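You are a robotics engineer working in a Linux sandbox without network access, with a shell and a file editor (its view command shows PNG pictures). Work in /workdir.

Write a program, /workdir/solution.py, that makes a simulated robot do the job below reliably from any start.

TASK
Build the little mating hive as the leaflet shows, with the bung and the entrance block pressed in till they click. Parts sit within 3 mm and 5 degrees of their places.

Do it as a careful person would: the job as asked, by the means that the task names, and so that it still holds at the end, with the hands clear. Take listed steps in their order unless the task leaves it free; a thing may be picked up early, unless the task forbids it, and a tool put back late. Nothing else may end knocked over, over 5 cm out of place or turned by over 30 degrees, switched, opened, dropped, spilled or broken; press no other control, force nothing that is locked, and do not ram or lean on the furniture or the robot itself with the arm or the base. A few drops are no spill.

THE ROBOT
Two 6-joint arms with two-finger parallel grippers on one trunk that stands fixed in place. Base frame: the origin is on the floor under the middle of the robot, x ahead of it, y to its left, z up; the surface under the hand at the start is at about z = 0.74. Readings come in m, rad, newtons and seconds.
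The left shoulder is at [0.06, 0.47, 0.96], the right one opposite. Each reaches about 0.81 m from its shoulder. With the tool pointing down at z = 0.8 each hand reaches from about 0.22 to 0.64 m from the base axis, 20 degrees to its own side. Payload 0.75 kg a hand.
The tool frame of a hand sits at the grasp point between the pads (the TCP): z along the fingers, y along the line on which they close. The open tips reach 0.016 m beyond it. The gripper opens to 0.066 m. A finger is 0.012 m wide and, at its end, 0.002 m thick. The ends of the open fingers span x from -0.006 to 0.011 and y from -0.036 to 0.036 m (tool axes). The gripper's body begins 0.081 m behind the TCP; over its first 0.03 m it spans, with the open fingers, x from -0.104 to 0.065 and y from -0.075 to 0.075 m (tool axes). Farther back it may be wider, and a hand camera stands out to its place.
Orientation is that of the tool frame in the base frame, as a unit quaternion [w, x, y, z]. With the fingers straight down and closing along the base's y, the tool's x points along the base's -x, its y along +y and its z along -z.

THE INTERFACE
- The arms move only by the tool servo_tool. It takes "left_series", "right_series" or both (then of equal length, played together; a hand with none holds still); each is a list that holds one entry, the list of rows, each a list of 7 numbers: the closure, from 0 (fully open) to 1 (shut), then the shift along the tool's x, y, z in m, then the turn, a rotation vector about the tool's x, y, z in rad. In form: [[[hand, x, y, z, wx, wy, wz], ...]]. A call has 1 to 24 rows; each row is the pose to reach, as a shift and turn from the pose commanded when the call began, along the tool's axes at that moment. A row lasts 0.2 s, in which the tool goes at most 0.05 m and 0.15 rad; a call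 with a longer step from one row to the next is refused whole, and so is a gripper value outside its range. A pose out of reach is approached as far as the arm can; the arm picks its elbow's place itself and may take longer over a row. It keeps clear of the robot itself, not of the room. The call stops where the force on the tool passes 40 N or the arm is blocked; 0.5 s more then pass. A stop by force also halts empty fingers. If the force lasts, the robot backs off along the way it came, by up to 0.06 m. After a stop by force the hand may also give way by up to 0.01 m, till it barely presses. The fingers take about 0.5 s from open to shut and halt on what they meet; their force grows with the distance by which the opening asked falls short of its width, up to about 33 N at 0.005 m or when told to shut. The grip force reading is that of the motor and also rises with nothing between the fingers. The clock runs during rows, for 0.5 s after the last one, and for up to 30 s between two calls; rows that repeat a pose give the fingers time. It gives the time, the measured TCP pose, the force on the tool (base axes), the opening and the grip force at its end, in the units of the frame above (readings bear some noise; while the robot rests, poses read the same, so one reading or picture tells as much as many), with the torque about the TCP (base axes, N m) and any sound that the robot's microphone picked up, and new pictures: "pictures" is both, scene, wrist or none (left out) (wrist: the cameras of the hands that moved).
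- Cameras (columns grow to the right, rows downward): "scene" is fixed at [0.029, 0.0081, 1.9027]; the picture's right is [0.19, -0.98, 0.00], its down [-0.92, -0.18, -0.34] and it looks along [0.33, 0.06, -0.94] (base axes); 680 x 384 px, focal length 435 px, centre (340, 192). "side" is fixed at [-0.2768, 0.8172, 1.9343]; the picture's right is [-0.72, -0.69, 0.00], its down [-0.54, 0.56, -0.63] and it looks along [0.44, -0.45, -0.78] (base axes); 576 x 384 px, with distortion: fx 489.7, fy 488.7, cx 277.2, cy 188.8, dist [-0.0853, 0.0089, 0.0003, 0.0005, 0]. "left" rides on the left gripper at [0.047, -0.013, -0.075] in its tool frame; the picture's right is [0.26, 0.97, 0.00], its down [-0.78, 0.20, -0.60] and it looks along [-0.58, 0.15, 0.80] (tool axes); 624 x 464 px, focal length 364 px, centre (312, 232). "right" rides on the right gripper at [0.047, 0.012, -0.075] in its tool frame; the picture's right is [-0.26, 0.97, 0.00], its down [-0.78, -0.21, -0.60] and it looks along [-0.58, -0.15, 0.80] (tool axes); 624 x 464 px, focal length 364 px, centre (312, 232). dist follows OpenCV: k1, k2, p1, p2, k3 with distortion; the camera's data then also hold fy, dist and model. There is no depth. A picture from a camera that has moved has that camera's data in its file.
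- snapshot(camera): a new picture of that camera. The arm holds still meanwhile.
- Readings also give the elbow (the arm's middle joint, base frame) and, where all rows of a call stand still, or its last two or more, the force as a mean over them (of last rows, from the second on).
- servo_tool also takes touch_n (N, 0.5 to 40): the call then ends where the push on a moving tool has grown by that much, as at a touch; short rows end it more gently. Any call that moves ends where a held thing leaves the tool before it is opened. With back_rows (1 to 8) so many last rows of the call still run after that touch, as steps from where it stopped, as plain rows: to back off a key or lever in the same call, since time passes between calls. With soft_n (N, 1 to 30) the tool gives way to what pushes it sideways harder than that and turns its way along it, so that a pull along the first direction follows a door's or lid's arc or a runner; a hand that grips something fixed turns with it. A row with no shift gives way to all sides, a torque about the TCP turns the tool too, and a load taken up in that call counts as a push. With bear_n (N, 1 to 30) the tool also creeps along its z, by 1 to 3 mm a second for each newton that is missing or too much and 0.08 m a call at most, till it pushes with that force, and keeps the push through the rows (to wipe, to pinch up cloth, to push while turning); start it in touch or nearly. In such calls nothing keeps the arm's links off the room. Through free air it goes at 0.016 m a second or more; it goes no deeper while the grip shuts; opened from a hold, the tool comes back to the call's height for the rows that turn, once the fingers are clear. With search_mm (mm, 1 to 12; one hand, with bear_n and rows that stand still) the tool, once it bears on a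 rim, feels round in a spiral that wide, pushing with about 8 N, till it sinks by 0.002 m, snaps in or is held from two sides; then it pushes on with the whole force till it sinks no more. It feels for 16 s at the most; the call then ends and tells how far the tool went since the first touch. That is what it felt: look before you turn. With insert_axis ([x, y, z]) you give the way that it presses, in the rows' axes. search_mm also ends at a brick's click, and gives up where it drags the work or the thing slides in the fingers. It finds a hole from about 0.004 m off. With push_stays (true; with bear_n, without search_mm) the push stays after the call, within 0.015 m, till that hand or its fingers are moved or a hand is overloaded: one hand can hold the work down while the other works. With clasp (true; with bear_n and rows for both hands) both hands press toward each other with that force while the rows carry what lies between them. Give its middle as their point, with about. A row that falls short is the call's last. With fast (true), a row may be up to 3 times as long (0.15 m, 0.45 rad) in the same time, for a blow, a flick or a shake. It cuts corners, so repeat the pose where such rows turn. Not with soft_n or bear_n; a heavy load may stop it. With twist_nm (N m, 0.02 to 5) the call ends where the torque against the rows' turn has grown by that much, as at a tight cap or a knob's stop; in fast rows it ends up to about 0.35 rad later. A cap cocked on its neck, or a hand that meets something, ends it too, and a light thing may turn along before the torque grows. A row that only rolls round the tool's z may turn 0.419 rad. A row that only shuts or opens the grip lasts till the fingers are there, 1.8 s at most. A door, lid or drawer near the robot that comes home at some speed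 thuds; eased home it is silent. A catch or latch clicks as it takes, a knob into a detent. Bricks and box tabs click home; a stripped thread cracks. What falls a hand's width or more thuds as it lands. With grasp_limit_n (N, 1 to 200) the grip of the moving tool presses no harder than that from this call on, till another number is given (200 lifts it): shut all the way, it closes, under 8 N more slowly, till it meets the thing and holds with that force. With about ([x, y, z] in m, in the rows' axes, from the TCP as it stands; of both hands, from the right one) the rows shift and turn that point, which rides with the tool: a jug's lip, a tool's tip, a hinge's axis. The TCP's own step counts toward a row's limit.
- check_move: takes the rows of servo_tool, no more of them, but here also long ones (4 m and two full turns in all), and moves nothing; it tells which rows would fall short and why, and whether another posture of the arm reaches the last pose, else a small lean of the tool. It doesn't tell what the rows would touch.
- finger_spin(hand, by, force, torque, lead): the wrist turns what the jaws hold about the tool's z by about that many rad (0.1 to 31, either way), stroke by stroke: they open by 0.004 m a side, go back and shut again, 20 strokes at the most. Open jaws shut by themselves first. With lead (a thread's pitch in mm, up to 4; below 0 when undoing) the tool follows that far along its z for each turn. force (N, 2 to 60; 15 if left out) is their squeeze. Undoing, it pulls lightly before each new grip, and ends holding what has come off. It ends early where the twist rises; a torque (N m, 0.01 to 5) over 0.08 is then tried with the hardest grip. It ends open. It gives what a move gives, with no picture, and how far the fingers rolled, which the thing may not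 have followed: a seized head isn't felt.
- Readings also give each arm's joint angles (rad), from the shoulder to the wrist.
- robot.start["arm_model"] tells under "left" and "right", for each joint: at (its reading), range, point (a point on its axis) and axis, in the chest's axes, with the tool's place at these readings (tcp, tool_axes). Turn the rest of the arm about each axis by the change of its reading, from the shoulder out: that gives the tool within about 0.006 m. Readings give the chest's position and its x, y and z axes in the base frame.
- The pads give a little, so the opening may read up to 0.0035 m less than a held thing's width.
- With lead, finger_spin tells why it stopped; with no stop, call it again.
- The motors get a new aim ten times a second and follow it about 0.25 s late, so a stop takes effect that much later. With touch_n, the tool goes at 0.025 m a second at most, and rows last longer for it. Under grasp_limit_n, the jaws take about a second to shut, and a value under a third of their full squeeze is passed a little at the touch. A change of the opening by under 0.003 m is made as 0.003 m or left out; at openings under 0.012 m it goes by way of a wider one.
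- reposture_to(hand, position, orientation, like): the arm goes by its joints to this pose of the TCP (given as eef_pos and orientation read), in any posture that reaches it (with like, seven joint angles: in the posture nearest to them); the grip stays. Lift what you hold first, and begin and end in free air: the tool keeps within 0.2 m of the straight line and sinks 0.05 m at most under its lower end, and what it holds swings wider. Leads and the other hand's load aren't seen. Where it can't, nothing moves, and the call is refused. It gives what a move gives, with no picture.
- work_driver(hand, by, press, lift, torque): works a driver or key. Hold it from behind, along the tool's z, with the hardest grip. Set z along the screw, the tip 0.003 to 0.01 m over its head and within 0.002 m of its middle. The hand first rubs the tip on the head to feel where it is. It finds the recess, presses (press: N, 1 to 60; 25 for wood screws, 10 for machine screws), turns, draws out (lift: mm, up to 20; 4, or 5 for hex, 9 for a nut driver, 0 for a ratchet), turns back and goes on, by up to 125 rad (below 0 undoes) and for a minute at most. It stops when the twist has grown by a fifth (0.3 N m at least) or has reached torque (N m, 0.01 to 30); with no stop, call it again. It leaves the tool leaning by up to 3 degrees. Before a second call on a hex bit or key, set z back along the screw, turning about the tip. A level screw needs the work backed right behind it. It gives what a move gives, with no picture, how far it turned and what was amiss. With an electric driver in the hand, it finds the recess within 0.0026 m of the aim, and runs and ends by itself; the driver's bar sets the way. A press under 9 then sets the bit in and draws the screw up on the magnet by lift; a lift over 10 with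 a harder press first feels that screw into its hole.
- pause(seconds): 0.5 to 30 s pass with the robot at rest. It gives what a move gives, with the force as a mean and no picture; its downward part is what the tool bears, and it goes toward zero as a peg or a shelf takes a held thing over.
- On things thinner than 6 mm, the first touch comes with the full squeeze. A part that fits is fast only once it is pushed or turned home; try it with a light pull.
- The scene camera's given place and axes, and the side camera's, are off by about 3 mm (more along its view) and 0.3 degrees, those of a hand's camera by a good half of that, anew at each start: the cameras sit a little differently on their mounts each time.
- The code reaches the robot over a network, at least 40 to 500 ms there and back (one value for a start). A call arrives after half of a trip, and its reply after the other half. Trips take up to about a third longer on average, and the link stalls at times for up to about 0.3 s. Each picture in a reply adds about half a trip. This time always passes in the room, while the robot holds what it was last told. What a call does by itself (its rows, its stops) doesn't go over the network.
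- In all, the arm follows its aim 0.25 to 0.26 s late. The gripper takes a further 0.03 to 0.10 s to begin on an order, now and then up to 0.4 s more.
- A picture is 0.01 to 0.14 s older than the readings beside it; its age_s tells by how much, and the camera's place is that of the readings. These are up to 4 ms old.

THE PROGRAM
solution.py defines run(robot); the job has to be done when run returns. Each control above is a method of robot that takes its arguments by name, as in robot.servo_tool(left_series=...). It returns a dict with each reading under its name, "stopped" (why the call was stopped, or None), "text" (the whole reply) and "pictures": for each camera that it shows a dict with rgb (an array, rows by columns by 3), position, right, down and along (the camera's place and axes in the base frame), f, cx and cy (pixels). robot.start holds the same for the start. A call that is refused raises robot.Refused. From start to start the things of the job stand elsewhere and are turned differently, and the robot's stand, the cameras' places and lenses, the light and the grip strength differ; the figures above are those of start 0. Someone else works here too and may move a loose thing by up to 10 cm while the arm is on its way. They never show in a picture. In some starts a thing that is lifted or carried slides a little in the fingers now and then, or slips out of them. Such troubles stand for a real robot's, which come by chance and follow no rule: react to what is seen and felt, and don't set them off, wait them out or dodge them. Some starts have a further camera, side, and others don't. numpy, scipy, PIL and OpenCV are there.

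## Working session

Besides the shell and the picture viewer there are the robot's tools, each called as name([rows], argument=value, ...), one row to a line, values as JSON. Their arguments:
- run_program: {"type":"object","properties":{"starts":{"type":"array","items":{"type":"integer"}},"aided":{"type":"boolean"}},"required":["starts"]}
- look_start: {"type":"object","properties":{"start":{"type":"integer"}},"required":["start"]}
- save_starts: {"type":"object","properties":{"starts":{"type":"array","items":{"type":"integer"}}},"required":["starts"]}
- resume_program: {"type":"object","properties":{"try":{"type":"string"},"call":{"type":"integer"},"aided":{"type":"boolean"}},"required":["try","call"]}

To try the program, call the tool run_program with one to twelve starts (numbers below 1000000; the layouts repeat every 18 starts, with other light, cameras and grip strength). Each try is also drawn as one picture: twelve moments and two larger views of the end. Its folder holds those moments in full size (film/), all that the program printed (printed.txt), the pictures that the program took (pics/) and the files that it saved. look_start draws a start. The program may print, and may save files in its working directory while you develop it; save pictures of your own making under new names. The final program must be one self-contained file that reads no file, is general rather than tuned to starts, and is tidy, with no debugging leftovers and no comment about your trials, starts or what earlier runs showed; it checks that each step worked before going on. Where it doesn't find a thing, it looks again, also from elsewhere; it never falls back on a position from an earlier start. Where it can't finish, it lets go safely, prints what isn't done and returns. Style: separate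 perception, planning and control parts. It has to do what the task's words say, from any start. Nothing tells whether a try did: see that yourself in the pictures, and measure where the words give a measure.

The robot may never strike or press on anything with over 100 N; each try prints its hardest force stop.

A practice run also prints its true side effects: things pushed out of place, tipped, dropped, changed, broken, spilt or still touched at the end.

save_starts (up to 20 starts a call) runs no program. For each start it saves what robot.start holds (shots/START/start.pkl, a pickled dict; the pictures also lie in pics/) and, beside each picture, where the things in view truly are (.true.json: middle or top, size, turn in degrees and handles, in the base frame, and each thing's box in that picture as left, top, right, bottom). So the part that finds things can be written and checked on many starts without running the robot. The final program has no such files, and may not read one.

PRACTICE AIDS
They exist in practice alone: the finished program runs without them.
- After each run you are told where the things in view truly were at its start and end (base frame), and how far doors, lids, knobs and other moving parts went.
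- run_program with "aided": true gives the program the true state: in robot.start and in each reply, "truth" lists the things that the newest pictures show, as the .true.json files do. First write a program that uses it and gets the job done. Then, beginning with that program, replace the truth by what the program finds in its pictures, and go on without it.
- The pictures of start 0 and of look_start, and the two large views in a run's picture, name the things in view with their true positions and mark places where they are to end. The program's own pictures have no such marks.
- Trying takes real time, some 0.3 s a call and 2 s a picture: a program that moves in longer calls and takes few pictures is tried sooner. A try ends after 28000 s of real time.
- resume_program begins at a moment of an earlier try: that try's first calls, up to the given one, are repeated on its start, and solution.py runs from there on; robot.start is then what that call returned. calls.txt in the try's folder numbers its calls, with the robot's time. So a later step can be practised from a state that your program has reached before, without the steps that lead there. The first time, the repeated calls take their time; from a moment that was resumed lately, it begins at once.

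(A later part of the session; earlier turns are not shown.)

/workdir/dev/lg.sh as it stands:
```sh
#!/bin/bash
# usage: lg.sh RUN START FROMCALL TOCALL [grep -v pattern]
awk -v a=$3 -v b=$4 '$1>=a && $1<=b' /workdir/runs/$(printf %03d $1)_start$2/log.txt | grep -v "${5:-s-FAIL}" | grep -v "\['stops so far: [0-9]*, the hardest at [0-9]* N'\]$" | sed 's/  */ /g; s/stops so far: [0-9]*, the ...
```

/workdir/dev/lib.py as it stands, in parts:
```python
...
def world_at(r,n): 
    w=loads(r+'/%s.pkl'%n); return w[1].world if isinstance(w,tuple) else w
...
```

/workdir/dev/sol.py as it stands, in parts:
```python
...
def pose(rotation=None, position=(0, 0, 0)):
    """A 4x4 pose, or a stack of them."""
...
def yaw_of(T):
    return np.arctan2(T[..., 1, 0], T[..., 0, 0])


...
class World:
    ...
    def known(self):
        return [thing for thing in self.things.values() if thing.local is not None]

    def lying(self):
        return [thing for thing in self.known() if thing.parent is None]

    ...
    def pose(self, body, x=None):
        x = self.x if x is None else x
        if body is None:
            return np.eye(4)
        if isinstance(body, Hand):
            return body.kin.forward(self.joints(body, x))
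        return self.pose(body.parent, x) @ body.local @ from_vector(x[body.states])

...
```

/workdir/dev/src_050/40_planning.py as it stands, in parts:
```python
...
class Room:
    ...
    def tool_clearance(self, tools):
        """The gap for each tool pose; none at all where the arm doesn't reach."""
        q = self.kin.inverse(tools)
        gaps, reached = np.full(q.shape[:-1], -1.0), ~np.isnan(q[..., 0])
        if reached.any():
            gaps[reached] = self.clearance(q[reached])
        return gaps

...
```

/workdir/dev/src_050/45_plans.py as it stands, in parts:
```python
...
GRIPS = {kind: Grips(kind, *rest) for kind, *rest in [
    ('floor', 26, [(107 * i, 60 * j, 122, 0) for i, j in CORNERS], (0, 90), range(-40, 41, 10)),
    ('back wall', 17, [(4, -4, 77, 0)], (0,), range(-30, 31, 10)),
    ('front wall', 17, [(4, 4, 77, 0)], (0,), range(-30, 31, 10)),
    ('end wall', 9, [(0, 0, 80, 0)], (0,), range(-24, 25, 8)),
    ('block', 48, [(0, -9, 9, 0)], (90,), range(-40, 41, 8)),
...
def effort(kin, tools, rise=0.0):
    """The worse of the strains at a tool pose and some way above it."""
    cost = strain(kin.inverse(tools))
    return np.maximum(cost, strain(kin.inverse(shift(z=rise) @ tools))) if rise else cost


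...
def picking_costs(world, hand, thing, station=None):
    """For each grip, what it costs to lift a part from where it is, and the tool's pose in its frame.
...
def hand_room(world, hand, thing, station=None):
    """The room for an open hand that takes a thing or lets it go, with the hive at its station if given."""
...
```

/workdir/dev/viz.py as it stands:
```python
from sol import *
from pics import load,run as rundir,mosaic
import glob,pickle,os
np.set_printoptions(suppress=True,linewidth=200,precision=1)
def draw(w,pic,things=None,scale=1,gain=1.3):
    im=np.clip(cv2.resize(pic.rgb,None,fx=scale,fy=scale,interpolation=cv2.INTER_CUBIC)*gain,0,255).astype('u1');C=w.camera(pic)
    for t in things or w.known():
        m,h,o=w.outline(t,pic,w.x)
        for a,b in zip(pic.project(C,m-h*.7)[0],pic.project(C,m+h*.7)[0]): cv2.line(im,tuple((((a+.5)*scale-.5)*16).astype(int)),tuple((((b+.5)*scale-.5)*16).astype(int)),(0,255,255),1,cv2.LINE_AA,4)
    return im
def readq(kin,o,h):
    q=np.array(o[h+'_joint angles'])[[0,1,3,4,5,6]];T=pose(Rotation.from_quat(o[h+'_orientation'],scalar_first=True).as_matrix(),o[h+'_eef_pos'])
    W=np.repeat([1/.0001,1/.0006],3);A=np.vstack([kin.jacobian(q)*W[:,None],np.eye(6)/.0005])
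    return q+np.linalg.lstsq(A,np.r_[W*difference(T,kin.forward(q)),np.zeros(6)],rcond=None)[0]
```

```bash
cd /workdir/dev; cat > t_park.py <<'EOF'
from lib import *
for r, ck in (('051_start73','ck0044'),('051_start69','ck0083')):
    w = world_at('/workdir/runs/'+r, ck)
    b = w['block']; left = w.hands['left']
    print(r, 'block', np.round(w.pose(b)[:3,3],3), np.degrees(yaw_of(w.pose(b))).round(), 'front', w.front_edge, 'left', w.left_edge)
    for h in w.hands.values():
        c, tools = picking_costs(w, h, b)
        print(h.name, np.round(c,2))
        g = GRIPS['block']
        print('  effort', np.round(effort(h.kin, w.pose(b) @ g.tools, 0.03),2))
        print('  gaps', np.round(1e3*hand_room(w,h,b).tool_clearance(w.pose(b) @ g.tools),1))
    for t in w.lying(): print('   ', t.name, np.round(w.pose(t)[:3,3],3), np.degrees(yaw_of(w.pose(t))).round())
EOF
python t_park.py; sed -n '/^class Grips/,/^def effort/p' src/45_plans.py; sed -n '/^class Room/,/^def /p' src/40_planning.py; grep -n -A4 "ROBOT_BOXES =" src/*.py
```

```text
051_start73 block [0.2 0.2 0.7] -68.0 front 0.17603352510305728 left 0.7616569066032814
left [inf inf inf inf inf inf inf inf inf inf inf inf inf inf inf inf inf inf inf inf inf inf]
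  effort [0.5 0.  0.  0.  0.  0.  0.  0.  0.  0.  0.  0.  0.  0.  0.  0.  0.  0.  0.  0.  0.  0.5]
  gaps [-19.7 -19.5 -20.  -18.9 -19.3 -18.9 -19.3 -19.9 -19.9 -17.  -18.  -18.  -19.8 -19.  -16.8 -17.3 -11.3 -14.1  -4.5  -7.1  -4.2  -7.4]
right [inf inf inf inf inf inf inf inf inf inf inf inf inf inf inf inf inf inf inf inf inf inf]
  effort [inf inf inf inf inf inf inf inf inf inf inf inf inf inf inf inf inf inf inf inf inf inf]
  gaps [-1000. -1000. -1000. -1000. -1000. -1000. -1000. -1000. -1000. -1000. -1000. -1000. -1000. -1000. -1000. -1000. -1000. -1000. -1000. -1000. -1000. -1000.]
    floor [0.5 0.1 0.7] -114.0
    rack [0.5 0.5 0.7] -86.0
    holder [ 0.3 -0.2  0.7] -95.0
    block [0.2 0.2 0.7] -68.0
    feeder [0.2 0.1 0.7] -0.0
    crown [0.3 0.5 0.7] -75.0
    bung [0.3 0.3 0.7] -60.0
    roof [ 0.5 -0.2  0.7] -4.0
051_start69 block [0.3 0.2 0.7] -67.0 front 0.21005941288920923 left 0.4800071725631697
left [inf inf inf inf inf inf inf inf inf inf inf inf inf inf inf inf inf inf inf inf inf inf]
  effort [0. 0. 0. 0. 0. 0. 0. 0. 0. 0. 0. 0. 0. 0. 0. 0. 0. 0. 0. 0. 0. 0.]
  gaps [-14.7 -19.2 -10.7 -17.6 -12.5 -18.1  -3.  -15.7  -7.   -3.5  -8.5  -2.1  -4.2  -6.3  -8.5  -7.1  -6.   -5.9  -9.5  -8.9 -16.6 -14.6]
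right [inf inf inf inf inf inf inf inf inf inf inf inf inf inf inf inf inf inf inf inf inf inf]
  effort [inf inf inf inf inf inf inf inf inf inf inf inf inf inf inf inf inf inf inf inf inf inf]
  gaps [-1000. -1000. -1000. -1000. -1000. -1000. -1000. -1000. -1000. -1000. -1000. -1000. -1000. -1000. -1000. -1000. -1000. -1000. -1000. -1000. -1000. -1000.]
    floor [0.5 0.1 0.7] -32.0
    rack [0.5 0.3 0.7] -104.0
    holder [ 0.3 -0.3  0.7] -76.0
    block [0.3 0.2 0.7] -67.0
    feeder [0.6 0.2 0.7] 120.0
    crown [0.3 0.3 0.7] -85.0
    bung [0.3 0.1 0.7] -150.0
    roof [ 0.6 -0.3  0.7] 99.0
class Grips:
    """The ways to hold a kind of part: tool poses in its frame, and what each one costs.

    pads: (x, y, z, cost) of the point between the fingertips, in millimetres.
    headings: turns of the closing line from the part's y; leans: turns about that line.
    """

    def __init__(self, kind, width, pads, headings, leans, best_lean=0):
        self.width, self.tools, self.costs = width / 1000, [], []
        self.opening = self.width + (0.03 if kind == 'floor' else 0.014)
        body = skin(gripper_boxes(self.opening)[np.r_[3:6, 9:17]])
        for (*pad, cost), heading, lean, flip in itertools.product(pads, headings, leans, (0, np.pi)):
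            tool = (mm(*pad) @ turn(2, np.radians(heading)) @ turn(1, np.radians(lean))
                    @ turn(2, flip) @ DOWN @ inverse(PAD))
            if box_distance(apply(tool, body), SHAPES[kind].bulk).min() > 0.003:
                self.tools.append(tool)
                self.costs.append(cost + 0.25 * ((lean - best_lean) / 30) ** 2)
        self.tools, self.costs = np.array(self.tools), np.array(self.costs)

    def nearest(self, tool):
        """The number of the grip that is most like a tool pose."""
        return np.linalg.norm(((self.tools - tool) @ PAD)[:, :3] * [0.03, 0.03, 0.03, 1], axis=(1, 2)).argmin()

    def pair_costs(self):
        return pair_costs(self.tools, self.tools, self.opening)


def pair_costs(tools, others, opening, least=0.007):
    """What it costs to have two grips on a part at once, by the gap between the hands."""
    boxes, pads = gripper_boxes(opening), others @ PAD
    points, gaps = skin(boxes[np.r_[1:6, 12:17]], 0.03), np.zeros((len(tools), len(others)))
    for tool, pad, row in zip(tools, tools @ PAD, gaps):
        apart = (np.linalg.norm((pads - pad)[:, :3, 3], axis=1) > 0.02) & (pads[:, :3, 2] @ pad[:3, 2] < 0.7)
        apart &= ((pads - pad)[:, :3, 3] * (pads - pad)[:, :3, 2]).sum(1) < 0
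        between = inverse(tool) @ others[apart]
        row[apart] = box_distance(apply(np.array([between, inverse(between)]), points), boxes).min((0, 2), initial=1)
    return tightness(gaps, least, 0.016)


BAR_PADS = [(0, y, -9 if abs(y) > 30 else -7, abs(y) / 30) for y in (-43, -22, -12, 0, 12, 22, 43)]
GRIPS = {kind: Grips(kind, *rest) for kind, *rest in [
    ('floor', 26, [(107 * i, 60 * j, 122, 0) for i, j in CORNERS], (0, 90), range(-40, 41, 10)),
    ('back wall', 17, [(4, -4, 77, 0)], (0,), range(-30, 31, 10)),
    ('front wall', 17, [(4, 4, 77, 0)], (0,), range(-30, 31, 10)),
    ('end wall', 9, [(0, 0, 80, 0)], (0,), range(-24, 25, 8)),
    ('block', 48, [(0, -9, 9, 0)], (90,), range(-40, 41, 8)),
    ('feeder', 6, [(0, 0, 84, 0)], (0,), range(-16, 17, 8)),
    ('excluder', 12, BAR_PADS, (90,), range(-55, 56, 11)),
    ('frame', 16, BAR_PADS, (90,), range(-55, 56, 11)),
    ('crown', 17, [(0, 0, 15, 0)], (0,), range(-30, 31, 10)),
    ('bung', 31.5, [(0, 0, 13.5, 0)], range(0, 180, 30), range(-20, 21, 10)),
    ('roof', 22, [(x, 0, 37, abs(x) / 25) for x in range(-45, 46, 15)], (0,), range(-40, 41, 10)),
]}

# The heights over its place at which a part can catch on a rim, and how many of its turns look alike.
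GATES = {'back wall': [0.124], 'front wall': [0.124], 'end wall': [0.124], 'block': [0.0],
         'feeder': [0.124, 0.1, 0.0], 'excluder': [0.099, 0.016], 'frame': [0.092, 0.016],
         'crown': [0.024], 'bung': [0.0073], 'roof': [0.018]}
ALIKE = {'end wall': 2, 'feeder': 2, 'excluder': 2, 'frame': 2, 'roof': 2, 'bung': 12}


def list_braces():
    """Tool poses, in the floor's frame, that set the shut fingertips against the back wall."""
    height, heading, lean, roll = (a.ravel() for a in np.meshgrid(
        [50, 65, 80], np.radians(range(-40, 41, 10)), np.radians(range(40, 81, 10)), np.arange(4) * np.pi / 2))
    tools = mm(0, 65.3, height) @ turn(2, heading) @ turn(0, -lean) @ turn(2, roll) @ DOWN @ inverse(TIP)
    points = apply(tools, skin(gripper_boxes(0)[np.r_[2:6, 8:17]], 0.012))
    hive = np.r_[SHAPES['floor'].bulk, [[(-0.1, 0.1), (-0.0643, 0.0643), (0, 0.116)]]]
    gaps = np.array([min(box_distance(some, hive).min(), some[:, 2].min() - 0.01) for some in points])
    costs = 0.3 * tightness(gaps, 0.0, 0.004) + (height - 50) / 100
    return tools[np.isfinite(costs)], costs[np.isfinite(costs)]


BRACES, BRACE_COSTS = list_braces()


def places_of(thing):
    """The poses on the floor in which a part is in its place."""
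    count = ALIKE.get(thing.kind, 1)
    return PLACES[thing.name] @ turn(2, 2 * np.pi * np.arange(count) / count)


def misfit(thing, at):
    """How far a pose on the floor is from a part's place, as a share of what is accepted."""
    middle = thing.shape.middle
    offsets = [to_vector(inverse(place @ middle) @ at @ middle) for place in places_of(thing)]
    return min(max(np.linalg.norm(off[:3]) / 0.0026, np.linalg.norm(off[3:]) / 0.07) for off in offsets)


def effort(kin, tools, rise=0.0):
class Room:
    """What one arm has to keep clear of."""

    FAR = 0.05

    def __init__(self, world, hand, skip=(), opening=None, held=None, other_arm=True):
        self.kin = hand.kin
        riders = world.riders(hand)
        if held is None:
            held = [(thing, world.relative(thing, hand)) for thing in riders]
        self.points = np.concatenate([skin(gripper_boxes(hand.opening if opening is None else opening))]
                                     + [apply(at, thing.shape.skin) for thing, at in held])
        self.obstacles = [(np.eye(4), ROBOT_BOXES)] + [(np.eye(4), box[None]) for box in world.keep_out]
        for thing in world.known():
            if thing not in riders and thing not in skip:
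                self.add(thing, world.pose(thing))
        if other_arm:
            other = world.other(hand)
            self.add_arm(other, world.joints(other), other.opening)

    def add(self, thing, at):
        self.obstacles.append((inverse(at), thing.shape.bulk))

    def add_arm(self, hand, q, opening):
        self.obstacles += arm_boxes(hand, q, opening)

    def clearance(self, q):
        """The gap to the nearest obstacle for each posture, FAR at the most."""
        frames = self.kin.frames(np.atleast_2d(q))
        forearm = apply(frames[3], [(0, 0, z) for z in np.linspace(0, 0.3, 7)])
        points = np.concatenate([apply(frames[6], self.points), forearm], 1)
        girth = np.r_[np.zeros(len(self.points)), np.full(7, 0.05)]
        gaps = np.minimum(points[..., 2] - TABLE - girth, self.FAR)
        cloud = np.array(list(itertools.product(*zip(points.min((0, 1)), points.max((0, 1))))))
        for back, boxes in self.obstacles:
            low, high, corners = boxes[..., 0].min(0), boxes[..., 1].max(0), apply(back, cloud)
            if (corners.min(0) > high + 2 * self.FAR).any() or (corners.max(0) < low - 2 * self.FAR).any():
                continue
            local = apply(back, points)
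            reach = (self.FAR + girth)[:, None]
            i, j = np.nonzero(((local > low - reach) & (local < high + reach)).all(-1))
            gaps[i, j] = np.minimum(gaps[i, j], box_distance(local[i, j], boxes) - girth[j])
        return gaps.min(1)

    def tool_clearance(self, tools):
        """The gap for each tool pose; none at all where the arm doesn't reach."""
        q = self.kin.inverse(tools)
        gaps, reached = np.full(q.shape[:-1], -1.0), ~np.isnan(q[..., 0])
        if reached.any():
            gaps[reached] = self.clearance(q[reached])
        return gaps

    def route(self, start, goal, random):
        """A clear way between two postures, as a list of postures."""
        up, down = self._column(start), self._column(goal)
        return [*up[1:], *self._link(up[-1], down[-1], random), *down[-2::-1]]

    def _column(self, q):
        """The postures from a tight one straight up to where there is room, if it gets no tighter on the way."""
        tools = shift(z=np.arange(0, 0.16, 0.01)) @ self.kin.forward(q)
        gaps = self.tool_clearance(tools)
        count = np.argmax(gaps > 0.02) + 1
        column = self.kin.inverse(tools[:count])
        is_clear = gaps[:count].min() > gaps[0] - 0.003 and strain(column).max() < strain(q) + 3
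        return column if is_clear else q[None]

    def _link(self, start, goal, random):
        ends = self.clearance([start, goal])
        raised = [np.clip(q + np.array([0, -1, 0.4, 0, 0.6, 0]) * back, self.kin.LOW, self.kin.HIGH)
                  for q in (start, goal) for back in (0.2, 0.45, 0.8)]
        lifted = [self.kin.inverse(shift(z=z) @ self.kin.forward(q))
                  for q in (start, goal) for z in (0.04, 0.1)]
        nodes = [start, goal] + raised + [q for q in lifted if not np.isnan(q[0])]
        for margin in (0.03, 0.02, 0.012):
            way = self._search(np.array(nodes), ends, margin)
            if way:
                return way
            share = random.uniform(-0.1, 1.1, (12, 6))
            nodes += list(np.clip(raised[1] + share * (raised[4] - raised[1]) + random.normal(0, 0.25, (12, 6)),
                                  self.kin.LOW + 0.2, self.kin.HIGH - 0.05))
        raise Trouble('no clear way for the arm')

    def _search(self, nodes, ends, margin):
        """A* over straight joint moves. Close to its ends a way may be as tight as they are."""
        nodes = nodes[np.r_[True, True, self.clearance(nodes[2:]) > min(margin, ends.min())]]
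        lengths = np.linalg.norm((nodes[:, None] - nodes) * JOINT_REACH, axis=2) + 0.03
        queue, done = [(0.0, 0.0, [0])], set()
        while queue:
            _, cost, way = heapq.heappop(queue)
            last = way[-1]
            if last in done:
                continue
            if len(way) > 1:
                q = np.linspace(nodes[way[-2]], nodes[last], int(lengths[way[-2], last] / 0.02) + 3)
                away = np.linalg.norm((q[:, None] - nodes[:2]) * JOINT_REACH, axis=2)
                needed = np.minimum(margin, (ends - 0.003 + 0.15 * away).min(1))
                if any((self.clearance(q[k::3]) < needed[k::3]).any() for k in range(3)):
                    continue
            if last == 1:
                return list(nodes[way[1:]])
            done.add(last)
            for k in set(range(len(nodes))) - done:
                total = cost + lengths[last, k]
                heapq.heappush(queue, (total + lengths[k, 1], total, way + [k]))
        return None


JOINT_REACH = np.array([0.5, 0.5, 0.4, 0.25, 0.25, 0.12])


def strain(q):
src/20_models.py:8:ROBOT_BOXES = np.array([[(-0.5, 0.194), (-0.7, 0.7), (0.795, 0.835)],
src/20_models.py-9-                        [(-0.2, 0.07), (-0.07, 0.07), (0.0, 2.0)]])
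src/20_models.py-10-
src/20_models.py-11-
src/20_models.py-12-class Shape:
```

```bash
cd /workdir/dev; cat > t_park.py <<'EOF'
from lib import *
np.set_printoptions(precision=3, suppress=True)
for r, ck in (('051_start73','ck0044'),('051_start69','ck0023'),('051_start69','ck0052'),('051_start69','ck0083')):
    w = world_at('/workdir/runs/'+r, ck)
    b = w['block']; left = w.hands['left']
    print(r, ck, 'block', (w.pose(b)@b.shape.middle)[:3,3], np.degrees(yaw_of(w.pose(b))).round(), 'front', w.front_edge, 'left', w.left_edge)
    g = GRIPS['block']
    room = hand_room(w,left,b)
    obs = room.obstacles
    names = ['robot'] + ['keep']*len(w.keep_out) + [t.name for t in w.known() if t is not b]
    for n, o in zip(names, obs):
        room.obstacles = [o]
        gaps = 1e3*room.tool_clearance(w.pose(b) @ g.tools)
        if gaps.min() < 3: print('  ', n, np.round(gaps).astype(int))
    room.obstacles = []; print('   table', np.round(1e3*room.tool_clearance(w.pose(b) @ g.tools)).astype(int))
    for t in w.lying(): print('      ', t.name, (w.pose(t)@t.shape.middle)[:3,3], np.degrees(yaw_of(w.pose(t))).round())
EOF
python t_park.py; cat src/47_rescue.py; dev/lg.sh 51 69 20 84 2>/dev/null | head -0; cd ..; grep -E "glance|park|drag|TROUBLE|bring" runs/051_start69/log.txt | cut -c1-200 | head -24
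```

```text
051_start73 ck0044 block [0.209 0.238 0.748] -68.0 front 0.17603352510305728 left 0.7616569066032814
   robot [-20 -19 -20 -19 -19 -19 -19 -20 -20 -17 -18 -18 -20 -19 -17 -17 -11 -14  -4  -7  -4  -7]
   keep [2 1 2 2 3 2 4 3 4 4 5 5 4 4 3 4 2 3 2 2 1 2]
   floor [2 1 2 2 3 2 4 3 4 4 5 5 4 4 3 4 2 3 2 2 1 2]
   rack [2 1 2 2 3 2 4 3 4 4 5 5 4 4 3 4 2 3 2 2 1 2]
   holder [2 1 2 2 3 2 4 3 4 4 5 5 4 4 3 4 2 3 2 2 1 2]
   back wall [2 1 2 2 3 2 4 3 4 4 5 5 4 4 3 4 2 3 2 2 1 2]
   left wall [2 1 2 2 3 2 4 3 4 4 5 5 4 4 3 4 2 3 2 2 1 2]
   right wall [2 1 2 2 3 2 4 3 4 4 5 5 4 4 3 4 2 3 2 2 1 2]
   front wall [2 1 2 2 3 2 4 3 4 4 5 5 4 4 3 4 2 3 2 2 1 2]
   feeder [2 1 2 2 3 2 4 3 4 4 5 5 4 4 3 4 2 3 2 2 1 2]
   excluder [2 1 2 2 3 2 4 3 4 4 5 5 4 4 3 4 2 3 2 2 1 2]
   frame 1 [2 1 2 2 3 2 4 3 4 4 5 5 4 4 3 4 2 3 2 2 1 2]
   frame 2 [2 1 2 2 3 2 4 3 4 4 5 5 4 4 3 4 2 3 2 2 1 2]
   frame 3 [2 1 2 2 3 2 4 3 4 4 5 5 4 4 3 4 2 3 2 2 1 2]
   frame 4 [2 1 2 2 3 2 4 3 4 4 5 5 4 4 3 4 2 3 2 2 1 2]
   crown [2 1 2 2 3 2 4 3 4 4 5 5 4 4 3 4 2 3 2 2 1 2]
   bung [2 1 2 2 3 2 4 3 4 4 5 5 4 4 3 4 2 3 2 2 1 2]
   roof [2 1 2 2 3 2 4 3 4 4 5 5 4 4 3 4 2 3 2 2 1 2]
   table [2 1 2 2 3 2 4 3 4 4 5 5 4 4 3 4 2 3 2 2 1 2]
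       floor [0.479 0.133 0.81 ] -114.0
       rack [0.53  0.476 0.751] -86.0
       holder [ 0.263 -0.214  0.788] -95.0
       block [0.209 0.238 0.748] -68.0
       feeder [0.219 0.1   0.788] -0.0
       crown [0.296 0.461 0.751] -75.0
       bung [0.287 0.251 0.751] -60.0
       roof [ 0.482 -0.196  0.763] -4.0
051_start69 ck0023 block [0.29  0.163 0.748] -68.0 front 0.21005941288920923 left 0.4800071725631697
   robot [-15 -19 -11 -18 -12 -18  -3 -16   4   3   5   5   4   4   3   4   2   3   2   2   1   2]
   keep [2 1 2 2 3 2 4 3 4 4 5 5 4 4 3 4 2 3 2 2 1 2]
   floor [  2   1   2   2   3   2   4   3  -2   2  -3  -3  -2  -4  -6  -4  -4  -4  -6  -6 -17 -15]
   rack [ 2  1  2  2  3  2  4  3  4  4  5  5  4  4  3  4  2  3  2  2 -4  2]
   holder [2 1 2 2 3 2 4 3 4 4 5 5 4 4 3 4 2 3 2 2 1 2]
   back wall [2 1 2 2 3 2 4 3 4 4 5 5 4 4 3 4 2 3 2 2 1 2]
   left wall [2 1 2 2 3 2 4 3 4 4 5 5 4 4 3 4 2 3 2 2 1 2]
   right wall [ 2  1  2  2  3  2  4  3  4  4  5  5  4  4  3  4 -4  3 -3  2 -3  2]
   front wall [2 1 2 2 3 2 4 3 4 4 5 5 4 4 3 4 2 3 2 2 1 2]
   feeder [2 1 2 2 3 2 4 3 4 4 5 5 4 4 3 4 2 3 2 2 1 2]
   excluder [2 1 2 2 3 2 4 3 4 4 5 5 4 4 3 4 2 3 2 2 1 2]
   frame 1 [2 1 2 2 3 2 4 3 4 4 5 5 4 4 3 4 2 3 2 2 1 2]
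   frame 2 [2 1 2 2 3 2 4 3 4 4 5 5 4 4 3 4 2 3 2 2 1 2]
   frame 3 [2 1 2 2 3 2 4 3 4 4 5 5 4 4 3 4 2 3 2 2 1 2]
   frame 4 [2 1 2 2 3 2 4 3 4 4 5 5 4 4 3 4 2 3 2 2 1 2]
   crown [2 1 2 2 3 2 4 3 4 4 5 5 4 4 3 4 2 3 2 2 1 2]
   bung [2 1 2 2 3 2 4 3 4 4 5 5 4 4 3 4 2 3 2 2 1 2]
   roof [2 1 2 2 3 2 4 3 4 4 5 5 4 4 3 4 2 3 2 2 1 2]
   table [2 1 2 2 3 2 4 3 4 4 5 5 4 4 3 4 2 3 2 2 1 2]
       floor [0.451 0.069 0.81 ] -32.0
       rack [0.497 0.344 0.751] -104.0
       holder [ 0.325 -0.349  0.788] -76.0
       block [0.29  0.163 0.748] -68.0
       feeder [ 0.29  -0.121  0.788] 160.0
       crown [0.316 0.337 0.751] -85.0
       bung [0.278 0.065 0.751] -150.0
       roof [ 0.611 -0.292  0.763] 99.0
051_start69 ck0052 block [0.29  0.163 0.748] -67.0 front 0.21005941288920923 left 0.4800071725631697
   robot [-15 -19 -11 -18 -12 -18  -3 -16   4   3   5   5   4   4   3   4   2   3   2   2   1   2]
   keep [2 1 2 2 3 2 4 3 4 4 5 5 4 4 3 4 2 3 2 2 1 2]
   floor [  2   1   2   2   3   2   1   3  -7  -3  -8  -3  -4  -7  -9  -7  -6  -6 -10  -9 -17 -15]
   rack [ 2  1  2  2  3  2  4  3  4  4  5  5  4  4  3  4  2  3  2  2 -4  2]
   holder [2 1 2 2 3 2 4 3 4 4 5 5 4 4 3 4 2 3 2 2 1 2]
   back wall [2 1 2 2 3 2 4 3 4 4 5 5 4 4 3 4 2 3 2 2 1 2]
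   left wall [2 1 2 2 3 2 4 3 4 4 5 5 4 4 3 4 2 3 2 2 1 2]
   right wall [ 2  1  2  2  3  2  4  3  4  4  5  5  4  4  3  4 -4  3 -3  2 -3  2]
   front wall [2 1 2 2 3 2 4 3 4 4 5 5 4 4 3 4 2 3 2 2 1 2]
   feeder [2 1 2 2 3 2 4 3 4 4 5 5 4 4 3 4 2 3 2 2 1 2]
   excluder [2 1 2 2 3 2 4 3 4 4 5 5 4 4 3 4 2 3 2 2 1 2]
   frame 1 [2 1 2 2 3 2 4 3 4 4 5 5 4 4 3 4 2 3 2 2 1 2]
   frame 2 [2 1 2 2 3 2 4 3 4 4 5 5 4 4 3 4 2 3 2 2 1 2]
   frame 3 [2 1 2 2 3 2 4 3 4 4 5 5 4 4 3 4 2 3 2 2 1 2]
   frame 4 [2 1 2 2 3 2 4 3 4 4 5 5 4 4 3 4 2 3 2 2 1 2]
   crown [2 1 2 2 3 2 4 3 4 4 5 5 4 4 3 4 2 3 2 2 1 2]
   bung [2 1 2 2 3 2 4 3 4 4 5 5 4 4 3 4 2 3 2 2 1 2]
   roof [2 1 2 2 3 2 4 3 4 4 5 5 4 4 3 4 2 3 2 2 1 2]
   table [2 1 2 2 3 2 4 3 4 4 5 5 4 4 3 4 2 3 2 2 1 2]
       floor [0.446 0.071 0.81 ] -32.0
       rack [0.497 0.344 0.751] -104.0
       holder [ 0.324 -0.35   0.788] -76.0
       block [0.29  0.163 0.748] -67.0
       feeder [ 0.297 -0.13   0.788] 162.0
       crown [0.314 0.338 0.751] -85.0
       bung [0.278 0.065 0.751] -150.0
       roof [ 0.611 -0.292  0.763] 99.0
051_start69 ck0083 block [0.29  0.163 0.748] -67.0 front 0.21005941288920923 left 0.4800071725631697
   robot [-15 -19 -11 -18 -12 -18  -3 -16   4   3   5   5   4   4   3   4   2   3   2   2   1   2]
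   keep [2 1 2 2 3 2 4 3 4 4 5 5 4 4 3 4 2 3 2 2 1 2]
   floor [  2   1   2   2   3   2   1   3  -7  -4  -8  -2  -4  -6  -8  -7  -6  -6 -10  -9 -17 -15]
   rack [ 2  1  2  2  3  2  4  3  4  4  5  5  4  4  3  4  2  3  2  2 -4  2]
   holder [2 1 2 2 3 2 4 3 4 4 5 5 4 4 3 4 2 3 2 2 1 2]
   back wall [2 1 2 2 3 2 4 3 4 4 5 5 4 4 3 4 2 3 2 2 1 2]
   left wall [2 1 2 2 3 2 4 3 4 4 5 5 4 4 3 4 2 3 2 2 1 2]
   right wall [ 2  1  2  2  3  2  4  3  4  4  5  5  4  4  3  4 -4  3 -3  2 -3  2]
   front wall [2 1 2 2 3 2 4 3 4 4 5 5 4 4 3 4 2 3 2 2 1 2]
   feeder [2 1 2 2 3 2 4 3 4 4 5 5 4 4 3 4 2 3 2 2 1 2]
   excluder [2 1 2 2 3 2 4 3 4 4 5 5 4 4 3 4 2 3 2 2 1 2]
   frame 1 [2 1 2 2 3 2 4 3 4 4 5 5 4 4 3 4 2 3 2 2 1 2]
   frame 2 [2 1 2 2 3 2 4 3 4 4 5 5 4 4 3 4 2 3 2 2 1 2]
   frame 3 [2 1 2 2 3 2 4 3 4 4 5 5 4 4 3 4 2 3 2 2 1 2]
   frame 4 [2 1 2 2 3 2 4 3 4 4 5 5 4 4 3 4 2 3 2 2 1 2]
   crown [2 1 2 2 3 2 4 3 4 4 5 5 4 4 3 4 2 3 2 2 1 2]
   bung [2 1 2 2 3 2 4 3 4 4 5 5 4 4 3 4 2 3 2 2 1 2]
   roof [2 1 2 2 3 2 4 3 4 4 5 5 4 4 3 4 2 3 2 2 1 2]
   table [2 1 2 2 3 2 4 3 4 4 5 5 4 4 3 4 2 3 2 2 1 2]
       floor [0.446 0.07  0.81 ] -32.0
       rack [0.497 0.344 0.751] -104.0
       holder [ 0.323 -0.35   0.788] -76.0
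       block [0.29  0.163 0.748] -67.0
       feeder [0.602 0.179 0.788] 120.0
       crown [0.313 0.339 0.751] -85.0
       bung [0.278 0.065 0.751] -150.0
       roof [ 0.611 -0.292  0.763] 99.0
# Where the pads bear, in the tool frame.
PAD_POINTS = np.array([(x, 0, z) for x in (-2, 3, 8) for z in (6, 10, 14)]) / 1000


def pinch(shape, tools, reach):
    """For tool poses on a shape: the width between the pads, how far along y its middle is, and their share on it."""
    enter, leave = ray_spans(apply(tools, PAD_POINTS), tools[..., None, :3, 1], shape.body)
    hit = (enter < leave) & (enter < reach) & (leave > -reach)
    near, far = np.where(hit, enter, reach).min(-1), np.where(hit, leave, -reach).max(-1)
    low, high = near.min(-1), far.max(-1)
    share = np.minimum((near < low[..., None] + 0.001).mean(-1), (far > high[..., None] - 0.001).mean(-1))
    return high - low, (high + low) / 2, share


def slid_guesses(shape, tool, width):
    """The poses in the hand to which a part may have slid and swung from a grip, by the width now held."""
    slides, swings = np.meshgrid([0, -0.01, -0.018, 0.01], [0, -0.35, 0.35, -0.7, 0.7, -1.05, 1.05, -1.4, 1.4])
    tools = tool @ shift(z=slides.ravel()) @ PAD @ turn(1, swings.ravel()) @ inverse(PAD)
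    widths, middles, _ = pinch(shape, tools, 0.03)
    return inverse(tools @ shift(y=middles))[np.abs(widths - width - 0.001) < 0.004]


class AnyGrips:
    """All the ways to hold a kind of part, the usual ones first.

    For each: the tool's pose, the width held, where along the fingers the part begins, and a cost.
    """

    def __init__(self, kind):
        self.shape, self.usual = SHAPES[kind], GRIPS[kind]
        tools = np.concatenate([self._around(box, axis) for box in self.shape.body for axis in range(3)
                                if np.ptp(box[axis]) < 0.05 and np.ptp(box, axis=1).max() > 0.02])
        widths, middles, shares = pinch(self.shape, tools, 0.03)
        tools = tools @ shift(y=middles)
        keep = (widths > 0.002) & (widths < 0.052) & (shares > 0.2) & (self._edges(tools) > -0.012)
        keep[keep] = [box_distance(apply(tool, skin(gripper_boxes(width + 0.01), 0.012)), self.shape.body).min() > 0.001
                      for tool, width in zip(tools[keep], widths[keep])]
        levers = np.linalg.norm((inverse(self.shape.middle) @ tools @ PAD)[:, :3, 3], axis=1)
        costs = 1 - shares + (levers / 0.07) ** 2 + 1.5 * tightness(TIP[2, 3] - self._edges(tools), 0.003, 0.02)
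        self.tools = np.r_[self.usual.tools, tools[keep]]
        self.widths = np.r_[np.full(len(self.usual.tools), self.usual.width), widths[keep]]
        self.costs = np.r_[self.usual.costs, costs[keep]]
        self.edges = self._edges(self.tools)

    @staticmethod
    def _around(box, axis):
        """Tool poses that close on a box along an axis, from all sides and to several depths."""
        half = np.ptp(box, axis=1) / 2
        insets = np.where(np.arange(3) == axis, half, np.minimum(half, [[0.005], [0.011]]))
        pads = np.unique(skin(box + insets[..., None] * [1, -1], 0.04).round(5), axis=0)
        heading, flip, deeper = (a.ravel() for a in np.meshgrid(np.arange(16) * np.pi / 8, [0, np.pi], [0, 5]))
        return (shift(*pads.T)[:, None] @ pose(np.roll(np.eye(3), axis - 1, 0)) @ turn(1, heading)
                @ turn(2, flip) @ mm(z=deeper) @ inverse(PAD)).reshape(-1, 4, 4)

    def _edges(self, tools):
        enter, leave = ray_spans(apply(tools, [PAD[:3, 3] * [1, 1, 0]])[:, 0], tools[:, :3, 2], self.shape.body)
        return np.where(enter < leave, enter, PAD[2, 3]).min(1)

    def pair_costs(self):
        return pair_costs(self.tools, self.usual.tools, self.usual.opening)


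any_grips = functools.cache(AnyGrips)


def lets_stand(thing, tools):
    """For tool poses in a part's frame: whether a hand that holds it so can stand it on the table."""
    lowest = apply(tools, skin(HAND_BOXES, 0.2))[..., 2].min(-1) - thing.shape.bounds[2, 0]
    return (tools[..., 2, 2] < -0.35) & (lowest > 0.012)


def is_usual_grip(world, thing):
    """Whether a part sits in a hand much as in one of its usual grips."""
    grips, held = GRIPS[thing.kind], world.relative(thing.parent, thing)
    off = difference(held @ PAD, grips.tools[grips.nearest(held)] @ PAD)
    return np.linalg.norm(off[:3] / [0.012, 0.012, 0.025]) < 1 and np.linalg.norm(off[3:]) < 0.6


def is_well_held(world, thing):
    """Whether the left hand holds a part so that it can be fitted."""
    left, floor = world.hands['left'], world.pose(world['floor'])
    if thing.parent is not left or not is_usual_grip(world, thing):
        return False
    cost = effort(left.kin, floor @ places_of(thing) @ world.relative(left, thing), GATES[thing.kind][0] + 0.02)
    has_room = thing.name in SLOTS or not is_cramped(world, thing)
    return has_room and cost.min() < fitting_costs(left.kin, thing, floor).min() + 6


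def holding_costs(world, hand, thing):
    """For each of any grips, what it costs to have a hand hold a part so and to get on from there."""
    grips, left = any_grips(thing.kind), world.hands['left']
    fitting = np.minimum(fitting_costs(left.kin, thing, world.pose(world['floor'])), 50)
    fitting -= fitting.min()
    if hand is left:
        onward = np.minimum(np.r_[fitting, np.full(len(grips.tools) - len(fitting), np.inf)], 7 + grips.costs)
    else:
        onward = grips.costs + np.minimum(3 + (grips.pair_costs + fitting).min(1), 10)
    stands = lets_stand(thing, grips.tools) & (thing.name in Floorplan.MOVABLE)
    return np.where(stands, np.minimum(onward, 2 + grips.costs + grips.tools[:, 2, 2]), onward)


def plan_meeting(world, thing):
    """How a part can change hands: its pose there, and the number of the other hand's grip among any grips."""
    giver, taker, grips = thing.parent, world.other(thing.parent), any_grips(thing.kind)
    held, random = world.relative(giver, thing), np.random.default_rng(0)
    anyhow = pose(Rotation.from_quat(random.normal(size=(3000, 4))).as_matrix(),
                  random.uniform((0.3, -0.12, 0.98), (0.46, 0.12, 1.08), (3000, 3))) @ inverse(thing.shape.middle)
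    poses = np.r_[meeting_poses(thing), anyhow]
    levers = np.linalg.norm((poses @ (held @ PAD - thing.shape.middle))[:, :2, 3], axis=1)
    giving = effort(giver.kin, poses @ held, 0.04) + 1.5 * (poses[:, 2, 2] < 1) + 40 * levers
    poses, giving = poses[giving < 10], giving[giving < 10]
    giving += tightness(Room(world, giver, other_arm=False).tool_clearance(poses @ held), 0.025, 0.026)
    taking = holding_costs(world, taker, thing) + pair_costs(held[None], grips.tools, grips.usual.opening, 0.005)[0]
    some = np.argsort(taking)[:100]
    costs = taking[some, None] + giving + effort(taker.kin, poses @ grips.tools[some, None], 0.04)
    for k, i in cheapest(costs, 1000):
        room = Room(world, taker, [thing], grips.usual.opening, other_arm=False)
        room.obstacles += arm_boxes(giver, giver.kin.inverse(poses[i] @ held), giver.opening)[:2]
        if room.tool_clearance(poses[i] @ grips.tools[some[k]] @ shift(z=np.array([0, -0.05]))).min() > 0.02:
            return poses[i], some[k]
    raise Trouble(f'no place to pass the {thing.name} on')


def slanted_tools(grips, slant, at):
    """The tool poses and openings for grips that are come at on a slant, with one finger close to the part's edge.

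    A finger that gets under the part starts wide open, so that it scoops the edge up.
    """
    side, depths = np.sign(slant), TIP[2, 3] - grips.edges
    needed = grips.widths / np.cos(slant) + depths * abs(np.tan(slant)) + 0.012
    needed[side * (at @ grips.tools)[:, 2, 1] < -0.6] = FULL_OPENING
    openings = np.minimum(np.ceil(needed / 0.006) * 0.006, FULL_OPENING)
    tools = (grips.tools @ shift(y=side * grips.widths / 2, z=grips.edges) @ turn(0, -slant)
             @ shift(y=-side * (openings / 2 - 0.004), z=-grips.edges))
    return tools, openings


def scooping_costs(world, hand, thing, tools, opening):
    """What it costs to come at some tool poses: the fingertips may brush what is there, the rest of the hand not."""
    tips, rest = (Room(world, hand, skip, opening, other_arm=False) for skip in (world.known(), [thing]))
    tips.obstacles += [(inverse(world.pose(other)), other.shape.body) for other in world.known()]
    rest.points = skin(gripper_boxes(opening)[np.r_[4:6, 10:17]], 0.016)
    gaps = [[room.tool_clearance(tools @ shift(z=-back)) - share * back for back in (0, 0.02, 0.045)]
            for room, share in ((tips, 0.2), (rest, 0.05))]
    tip_gaps, rest_gaps = np.min(gaps, axis=1)
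    return 12 * tightness(tip_gaps, -0.006, 0.004) ** 2 + 6 * tightness(rest_gaps, 0.001, 0.012) ** 2


def plan_rescue(world, thing, hands):
    """The best way to get hold of a part however it lies.

    Returns the hand, the grip's number among any grips, the tool's pose in the part's frame, and the opening.
    """
    grips, at, plans = any_grips(thing.kind), world.pose(thing), []
    for hand, slant in itertools.product(hands, np.radians([0, -12, 12, -22, 22, -32, 32, -42, 42])):
        tools, openings = slanted_tools(grips, slant, at)
        costs = (holding_costs(world, hand, thing) + grips.costs + effort(hand.kin, at @ tools, 0.03)
                 + (slant / 0.35) ** 2 + world.random.uniform(0, 0.6, len(tools)))
        costs[apply(at @ tools, skin(HAND_BOXES, 0.2))[..., 2].min(-1) < TABLE + 0.004] = np.inf
        for tried in thing.scooped_at:
            costs += 4 * np.exp(-(((at @ tools - tried)[:, :3, 2:] / [0.4, 0.03]) ** 2).sum((1, 2)))
        for opening in np.unique(openings[costs < 25]):
            some = np.nonzero((openings == opening) & (costs < 25))[0]
            total = costs[some] + scooping_costs(world, hand, thing, at @ tools[some], opening)
            plans += [(total[k], hand, some[k], tools[some[k]], opening) for k, in cheapest(total, 1)]
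    if not plans:
        raise Trouble(f'the {thing.name} lies where the fingers cannot get round it')
    return min(plans, key=lambda plan: plan[0])[1:]


23 73s  bring_floor
24 73s   glance floor 0.54 ~8/-0, rack 0.59 ~0/0, block 0.71 ~0/0, feeder 0.65 ~0/0, bung 0.59 ~0/0, roof 0.84 ~3/-2
24 73s   park_part feeder
27 83s   glance rack 0.59 ~0/0, roof 0.84 ~3/-2
27 83s   park_part feeder
32 97s   glance floor 0.55 ~3/-0, rack 0.59 ~0/0, block 0.69 ~0/-0, crown 0.55 ~3/-1, bung 0.59 ~0/0, roof 0.84 ~3/-2
32 97s   park_part feeder
48 150s    TROUBLE in park_part the feeder was not where it had been
52 163s  bring_floor
53 163s   glance floor 0.53 ~3/-0, rack 0.59 ~0/0, holder 0.62 ~12/-1, block 0.71 ~0/-0, feeder 0.65 ~11/-1, crown 0.55 ~3/-1, bung 0.59 ~0/0, roof 0.84 ~0/0
53 163s   park_part feeder
83 231s   glance floor 0.55 ~3/-0, holder 0.60 ~12/-1, block 0.65 ~0/-0, bung 0.57 ~0/0, roof 0.85 ~3/-2
83 231s   park_part block
83 231s    TROUBLE in park_part no free place for the block
90 254s   glance floor 0.53 ~3/-0, rack 0.59 ~0/0, holder 0.62 ~12/-1, block 0.70 ~0/-0, feeder 0.68 ~3/172, crown 0.43 ~5/-3, bung 0.60 ~0/0, roof 0.84 ~0/0
102 292s  bring_floor
103 292s   glance holder 0.61 ~13/1, feeder 0.68 ~3/172, bung 0.58 ~0/0, roof 0.85 ~0/0
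103 292s   park_part block
103 292s    TROUBLE in park_part no free place for the block
106 302s  bring_floor
107 302s   glance floor 0.53 ~4/-0, rack 0.59 ~0/0, holder 0.61 ~13/1, block 0.70 ~0/-0, feeder 0.68 ~3/172, crown 0.52 ~2/-1, bung 0.61 ~0/0, roof 0.85 ~3/-2
107 302s   park_part block
107 302s    TROUBLE in park_part no free place for the block
112 319s   glance floor 0.53 ~4/-0, rack 0.59 ~0/0, holder 0.61 ~13/1, block 0.70 ~0/-0, feeder 0.68 ~3/172, crown 0.43 ~5/-3, bung 0.61 ~0/0, roof 0.84 ~3/-2
```

```bash
cd /workdir; dev/lg.sh 51 69 23 83 | cut -c1-170 | head -60; sed -n '/def nearest_arm/,/def park/p;/def locate/,/def check_roll/p' dev/src/60_lookout.py
```

```text
23 fit crown [23] 0.87 chi 5/6 cr0.87x110 
23 s-fit crown [23] 0.86 chi 0/6 cr0.86x110 =38
23 s-fit crown [23] 0.79 chi 0/6 cr0.79x110 =30
23 CHECKPOINT floor
23 bring_floor
24 glance floor 0.54 ~8/-0, rack 0.59 ~0/0, block 0.71 ~0/0, feeder 0.65 ~0/0, bung 0.59 ~0/0, roof 0.84 ~3/-2
24 park_part feeder
24 sight feeder left
26 fit feeder [26] 0.94 chi 11/6 fe0.94x69 
27 glance rack 0.59 ~0/0, roof 0.84 ~3/-2
27 park_part feeder
27 sight feeder right
31 fit feeder [31] 0.95 chi 9/6 fe0.95x73 
32 glance floor 0.55 ~3/-0, rack 0.59 ~0/0, block 0.69 ~0/-0, crown 0.55 ~3/-1, bung 0.59 ~0/0, roof 0.84 ~3/-2
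32 park_part feeder
32 sight feeder left
35 FAIL feeder [35] unseen 
35 det feeder 0.55 ~3/-1
38 FAIL feeder [38] unseen 
38 det feeder 0.65 ~5/-1
40 FAIL feeder [40] unseen 
40 det feeder 0.59 ~3/-178
40 hunt feeder
45 det feeder 0.65 ~10/-1
45 sight feeder
48 fit feeder [48] 0.99 chi 6/6 fe0.99x81 
48 TROUBLE in park_part the feeder was not where it had been
48 CHECKPOINT recover
48 recover
52 CHECKPOINT floor
52 bring_floor
53 glance floor 0.53 ~3/-0, rack 0.59 ~0/0, holder 0.62 ~12/-1, block 0.71 ~0/-0, feeder 0.65 ~11/-1, crown 0.55 ~3/-1, bung 0.59 ~0/0, roof 0.84 ~0/0
53 park_part feeder
53 sight feeder left
56 fit feeder [56] 0.98 chi 1/6 fe0.98x75 
56 pick left feeder
60 fit feeder [60] 0.96 chi 8/6 fe0.96x77 
67 close err [ -1.1 0.5 1.4 -204.1 0. 1.1] lean 16 pad [ 0. 0. 84.] q [ 123 95 83 -11 102 -222] width 6.9
72 fit feeder [72] 0.94 chi 1/6 fe0.94x86 
72 held moved [ 1. 0.1 -1.7 15.5 -37.1 1.6] w 5.1
72 set_down left feeder
77 fit feeder [77] 0.95 chi 1/6 fe0.95x83 
83 glance floor 0.55 ~3/-0, holder 0.60 ~12/-1, block 0.65 ~0/-0, bung 0.57 ~0/0, roof 0.85 ~3/-2
83 park_part block
83 TROUBLE in park_part no free place for the block
83 CHECKPOINT recover
83 recover
    def nearest_arm(self, point):
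        return min(self.free_arms(), key=lambda arm: np.linalg.norm(arm.kin.shoulder - point))

    def park(self):
    def locate(self, thing, arm=None):
        """Makes sure of a thing's place; if it has gone from there, searches for it."""
        if not self.sight(thing, arm):
            base = self.world.base(thing)
            if self.world.is_toppled(thing) or base is not thing and self.sight(base, arm):
                self.world.forget(thing)
            else:
                self.hunt(base)
            raise Trouble(f'the {thing.name} was not where it had been')

    def hunt(self, thing):
        """Searches the whole table for a thing: with the scene camera, then with the hands' cameras."""
        world, last, ruled_out = self.world, self.world.pose(thing), []
        self.park()
        spots = sorted(([0.42, y, TABLE] for y in (-0.3, -0.05, 0.2, 0.48)), key=lambda p: abs(p[1] - last[1, 3]))
        for spot in [None] + spots:
            camera = 'scene'
            if spot:
                camera = 'left' if spot[1] > 0 else 'right'
                self.clear_for(self.rig.arms[camera])
                self.view(self.rig.arms[camera], np.array([spot]), 0.36, 1.3)
            survey = self.survey(camera)
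            for around in [last] + [None] * (1 if spot else 3):
                score, at = self.detect(survey, thing, around, ruled_out=ruled_out)
                if score > self.LIKELY:
                    world.put(thing, None, at, LYING)
                    if self.sight(thing):
                        return
                    ruled_out.append(at)
        world.put(thing, None, last, LYING)
        raise Trouble(f'the {thing.name} cannot be found')

    def find_fallen(self, thing):
        """Looks for a part that has got away: in the stand or hive that it was over, under there, then farther off."""
        world, last = self.world, thing.last_seen
        under = np.r_[(last @ thing.shape.middle)[:2, 3], TABLE + 0.02]
        around = np.clip(under + 0.17 * np.c_[CORNERS, np.zeros(4)], (0.3, -0.5, 0), (0.65, 0.65, 1))
        is_found = False
        try:
            is_found = (self.find_seated(thing, last) or self.find_tumbled(thing, last, under, 4)
                        or self.find_standing(thing, last)
                        or any(self.find_tumbled(thing, last, spot, 2) for spot in around))
        finally:
            if not is_found:
                world.forget(thing)
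                thing.last_seen = last
        if not is_found:
            raise Trouble(f'the {thing.name} cannot be found')

    def find_standing(self, thing, last):
        if thing.kind != 'excluder':
            with contextlib.suppress(Trouble):
                self.world.put(thing, None, upright(thing, last), LYING)
                self.hunt(thing)
                return can_rest(self.world, thing, self.world.pose(thing), 0.004)
        return False

    def find_seated(self, thing, last):
        world = self.world
        for name, seat in [('floor', PLACES[thing.name])] + [SLOTS[name] for name in SLOTS if name == thing.name]:
            over = inverse(world.pose(world[name])) @ last
            if np.linalg.norm((over - seat)[:2, 3]) < 0.04:
                world.forget(thing)
                world.doubt(world[name], 0.5 * LYING)
                if self.sight(world[name]):
                    world.put(thing, world[name], shift(*over[:2, 3], seat[2, 3]) @ turn(2, yaw_of(over)), ASKEW)
                    arm = self.nearest_arm(last[:3, 3])
                    if self.sight(thing, arm) and world.fit([thing], [self.rig.picture(arm.hand.name)], 0.76):
                        return True
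        return False

    def find_tumbled(self, thing, last, spot, looks):
        """Searches the table around a spot for a part, however it may lie."""
        world, middle, arm, aim, tried = self.world, thing.shape.middle, self.nearest_arm(spot), spot, []
        self.clear_for(arm)
        for _ in range(looks):
            world.forget(thing)
            self.view(arm, aim + 0.07 * np.c_[CORNERS + [(0, 0)], np.zeros(5)], 0.3, 1.3, avoid=tried)
            tried.append(arm.q)
            pictures = [self.rig.picture(arm.hand.name)]
            survey = Survey(pictures[0], world.camera(pictures[0]))
            guesses, odds = tumbled_guesses(world, thing, survey, spot), lambda: fall_odds(world, thing, survey, last)
            aim = (guesses[0] @ middle)[:3, 3] if guesses and aim is spot else spot
            if world.search([thing], pictures, None, guesses, TUMBLED, middle, odds):
                views = [arm.q]
                is_seen = all(self.sight(thing, arm, views) for _ in range(2))
                if is_seen and can_rest(world, thing, world.pose(thing), 0.004):
                    if not world.is_toppled(thing):
                        world.put(thing, None, upright(thing, world.pose(thing)), 0.5 * LYING)
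                    return True
        return False
```

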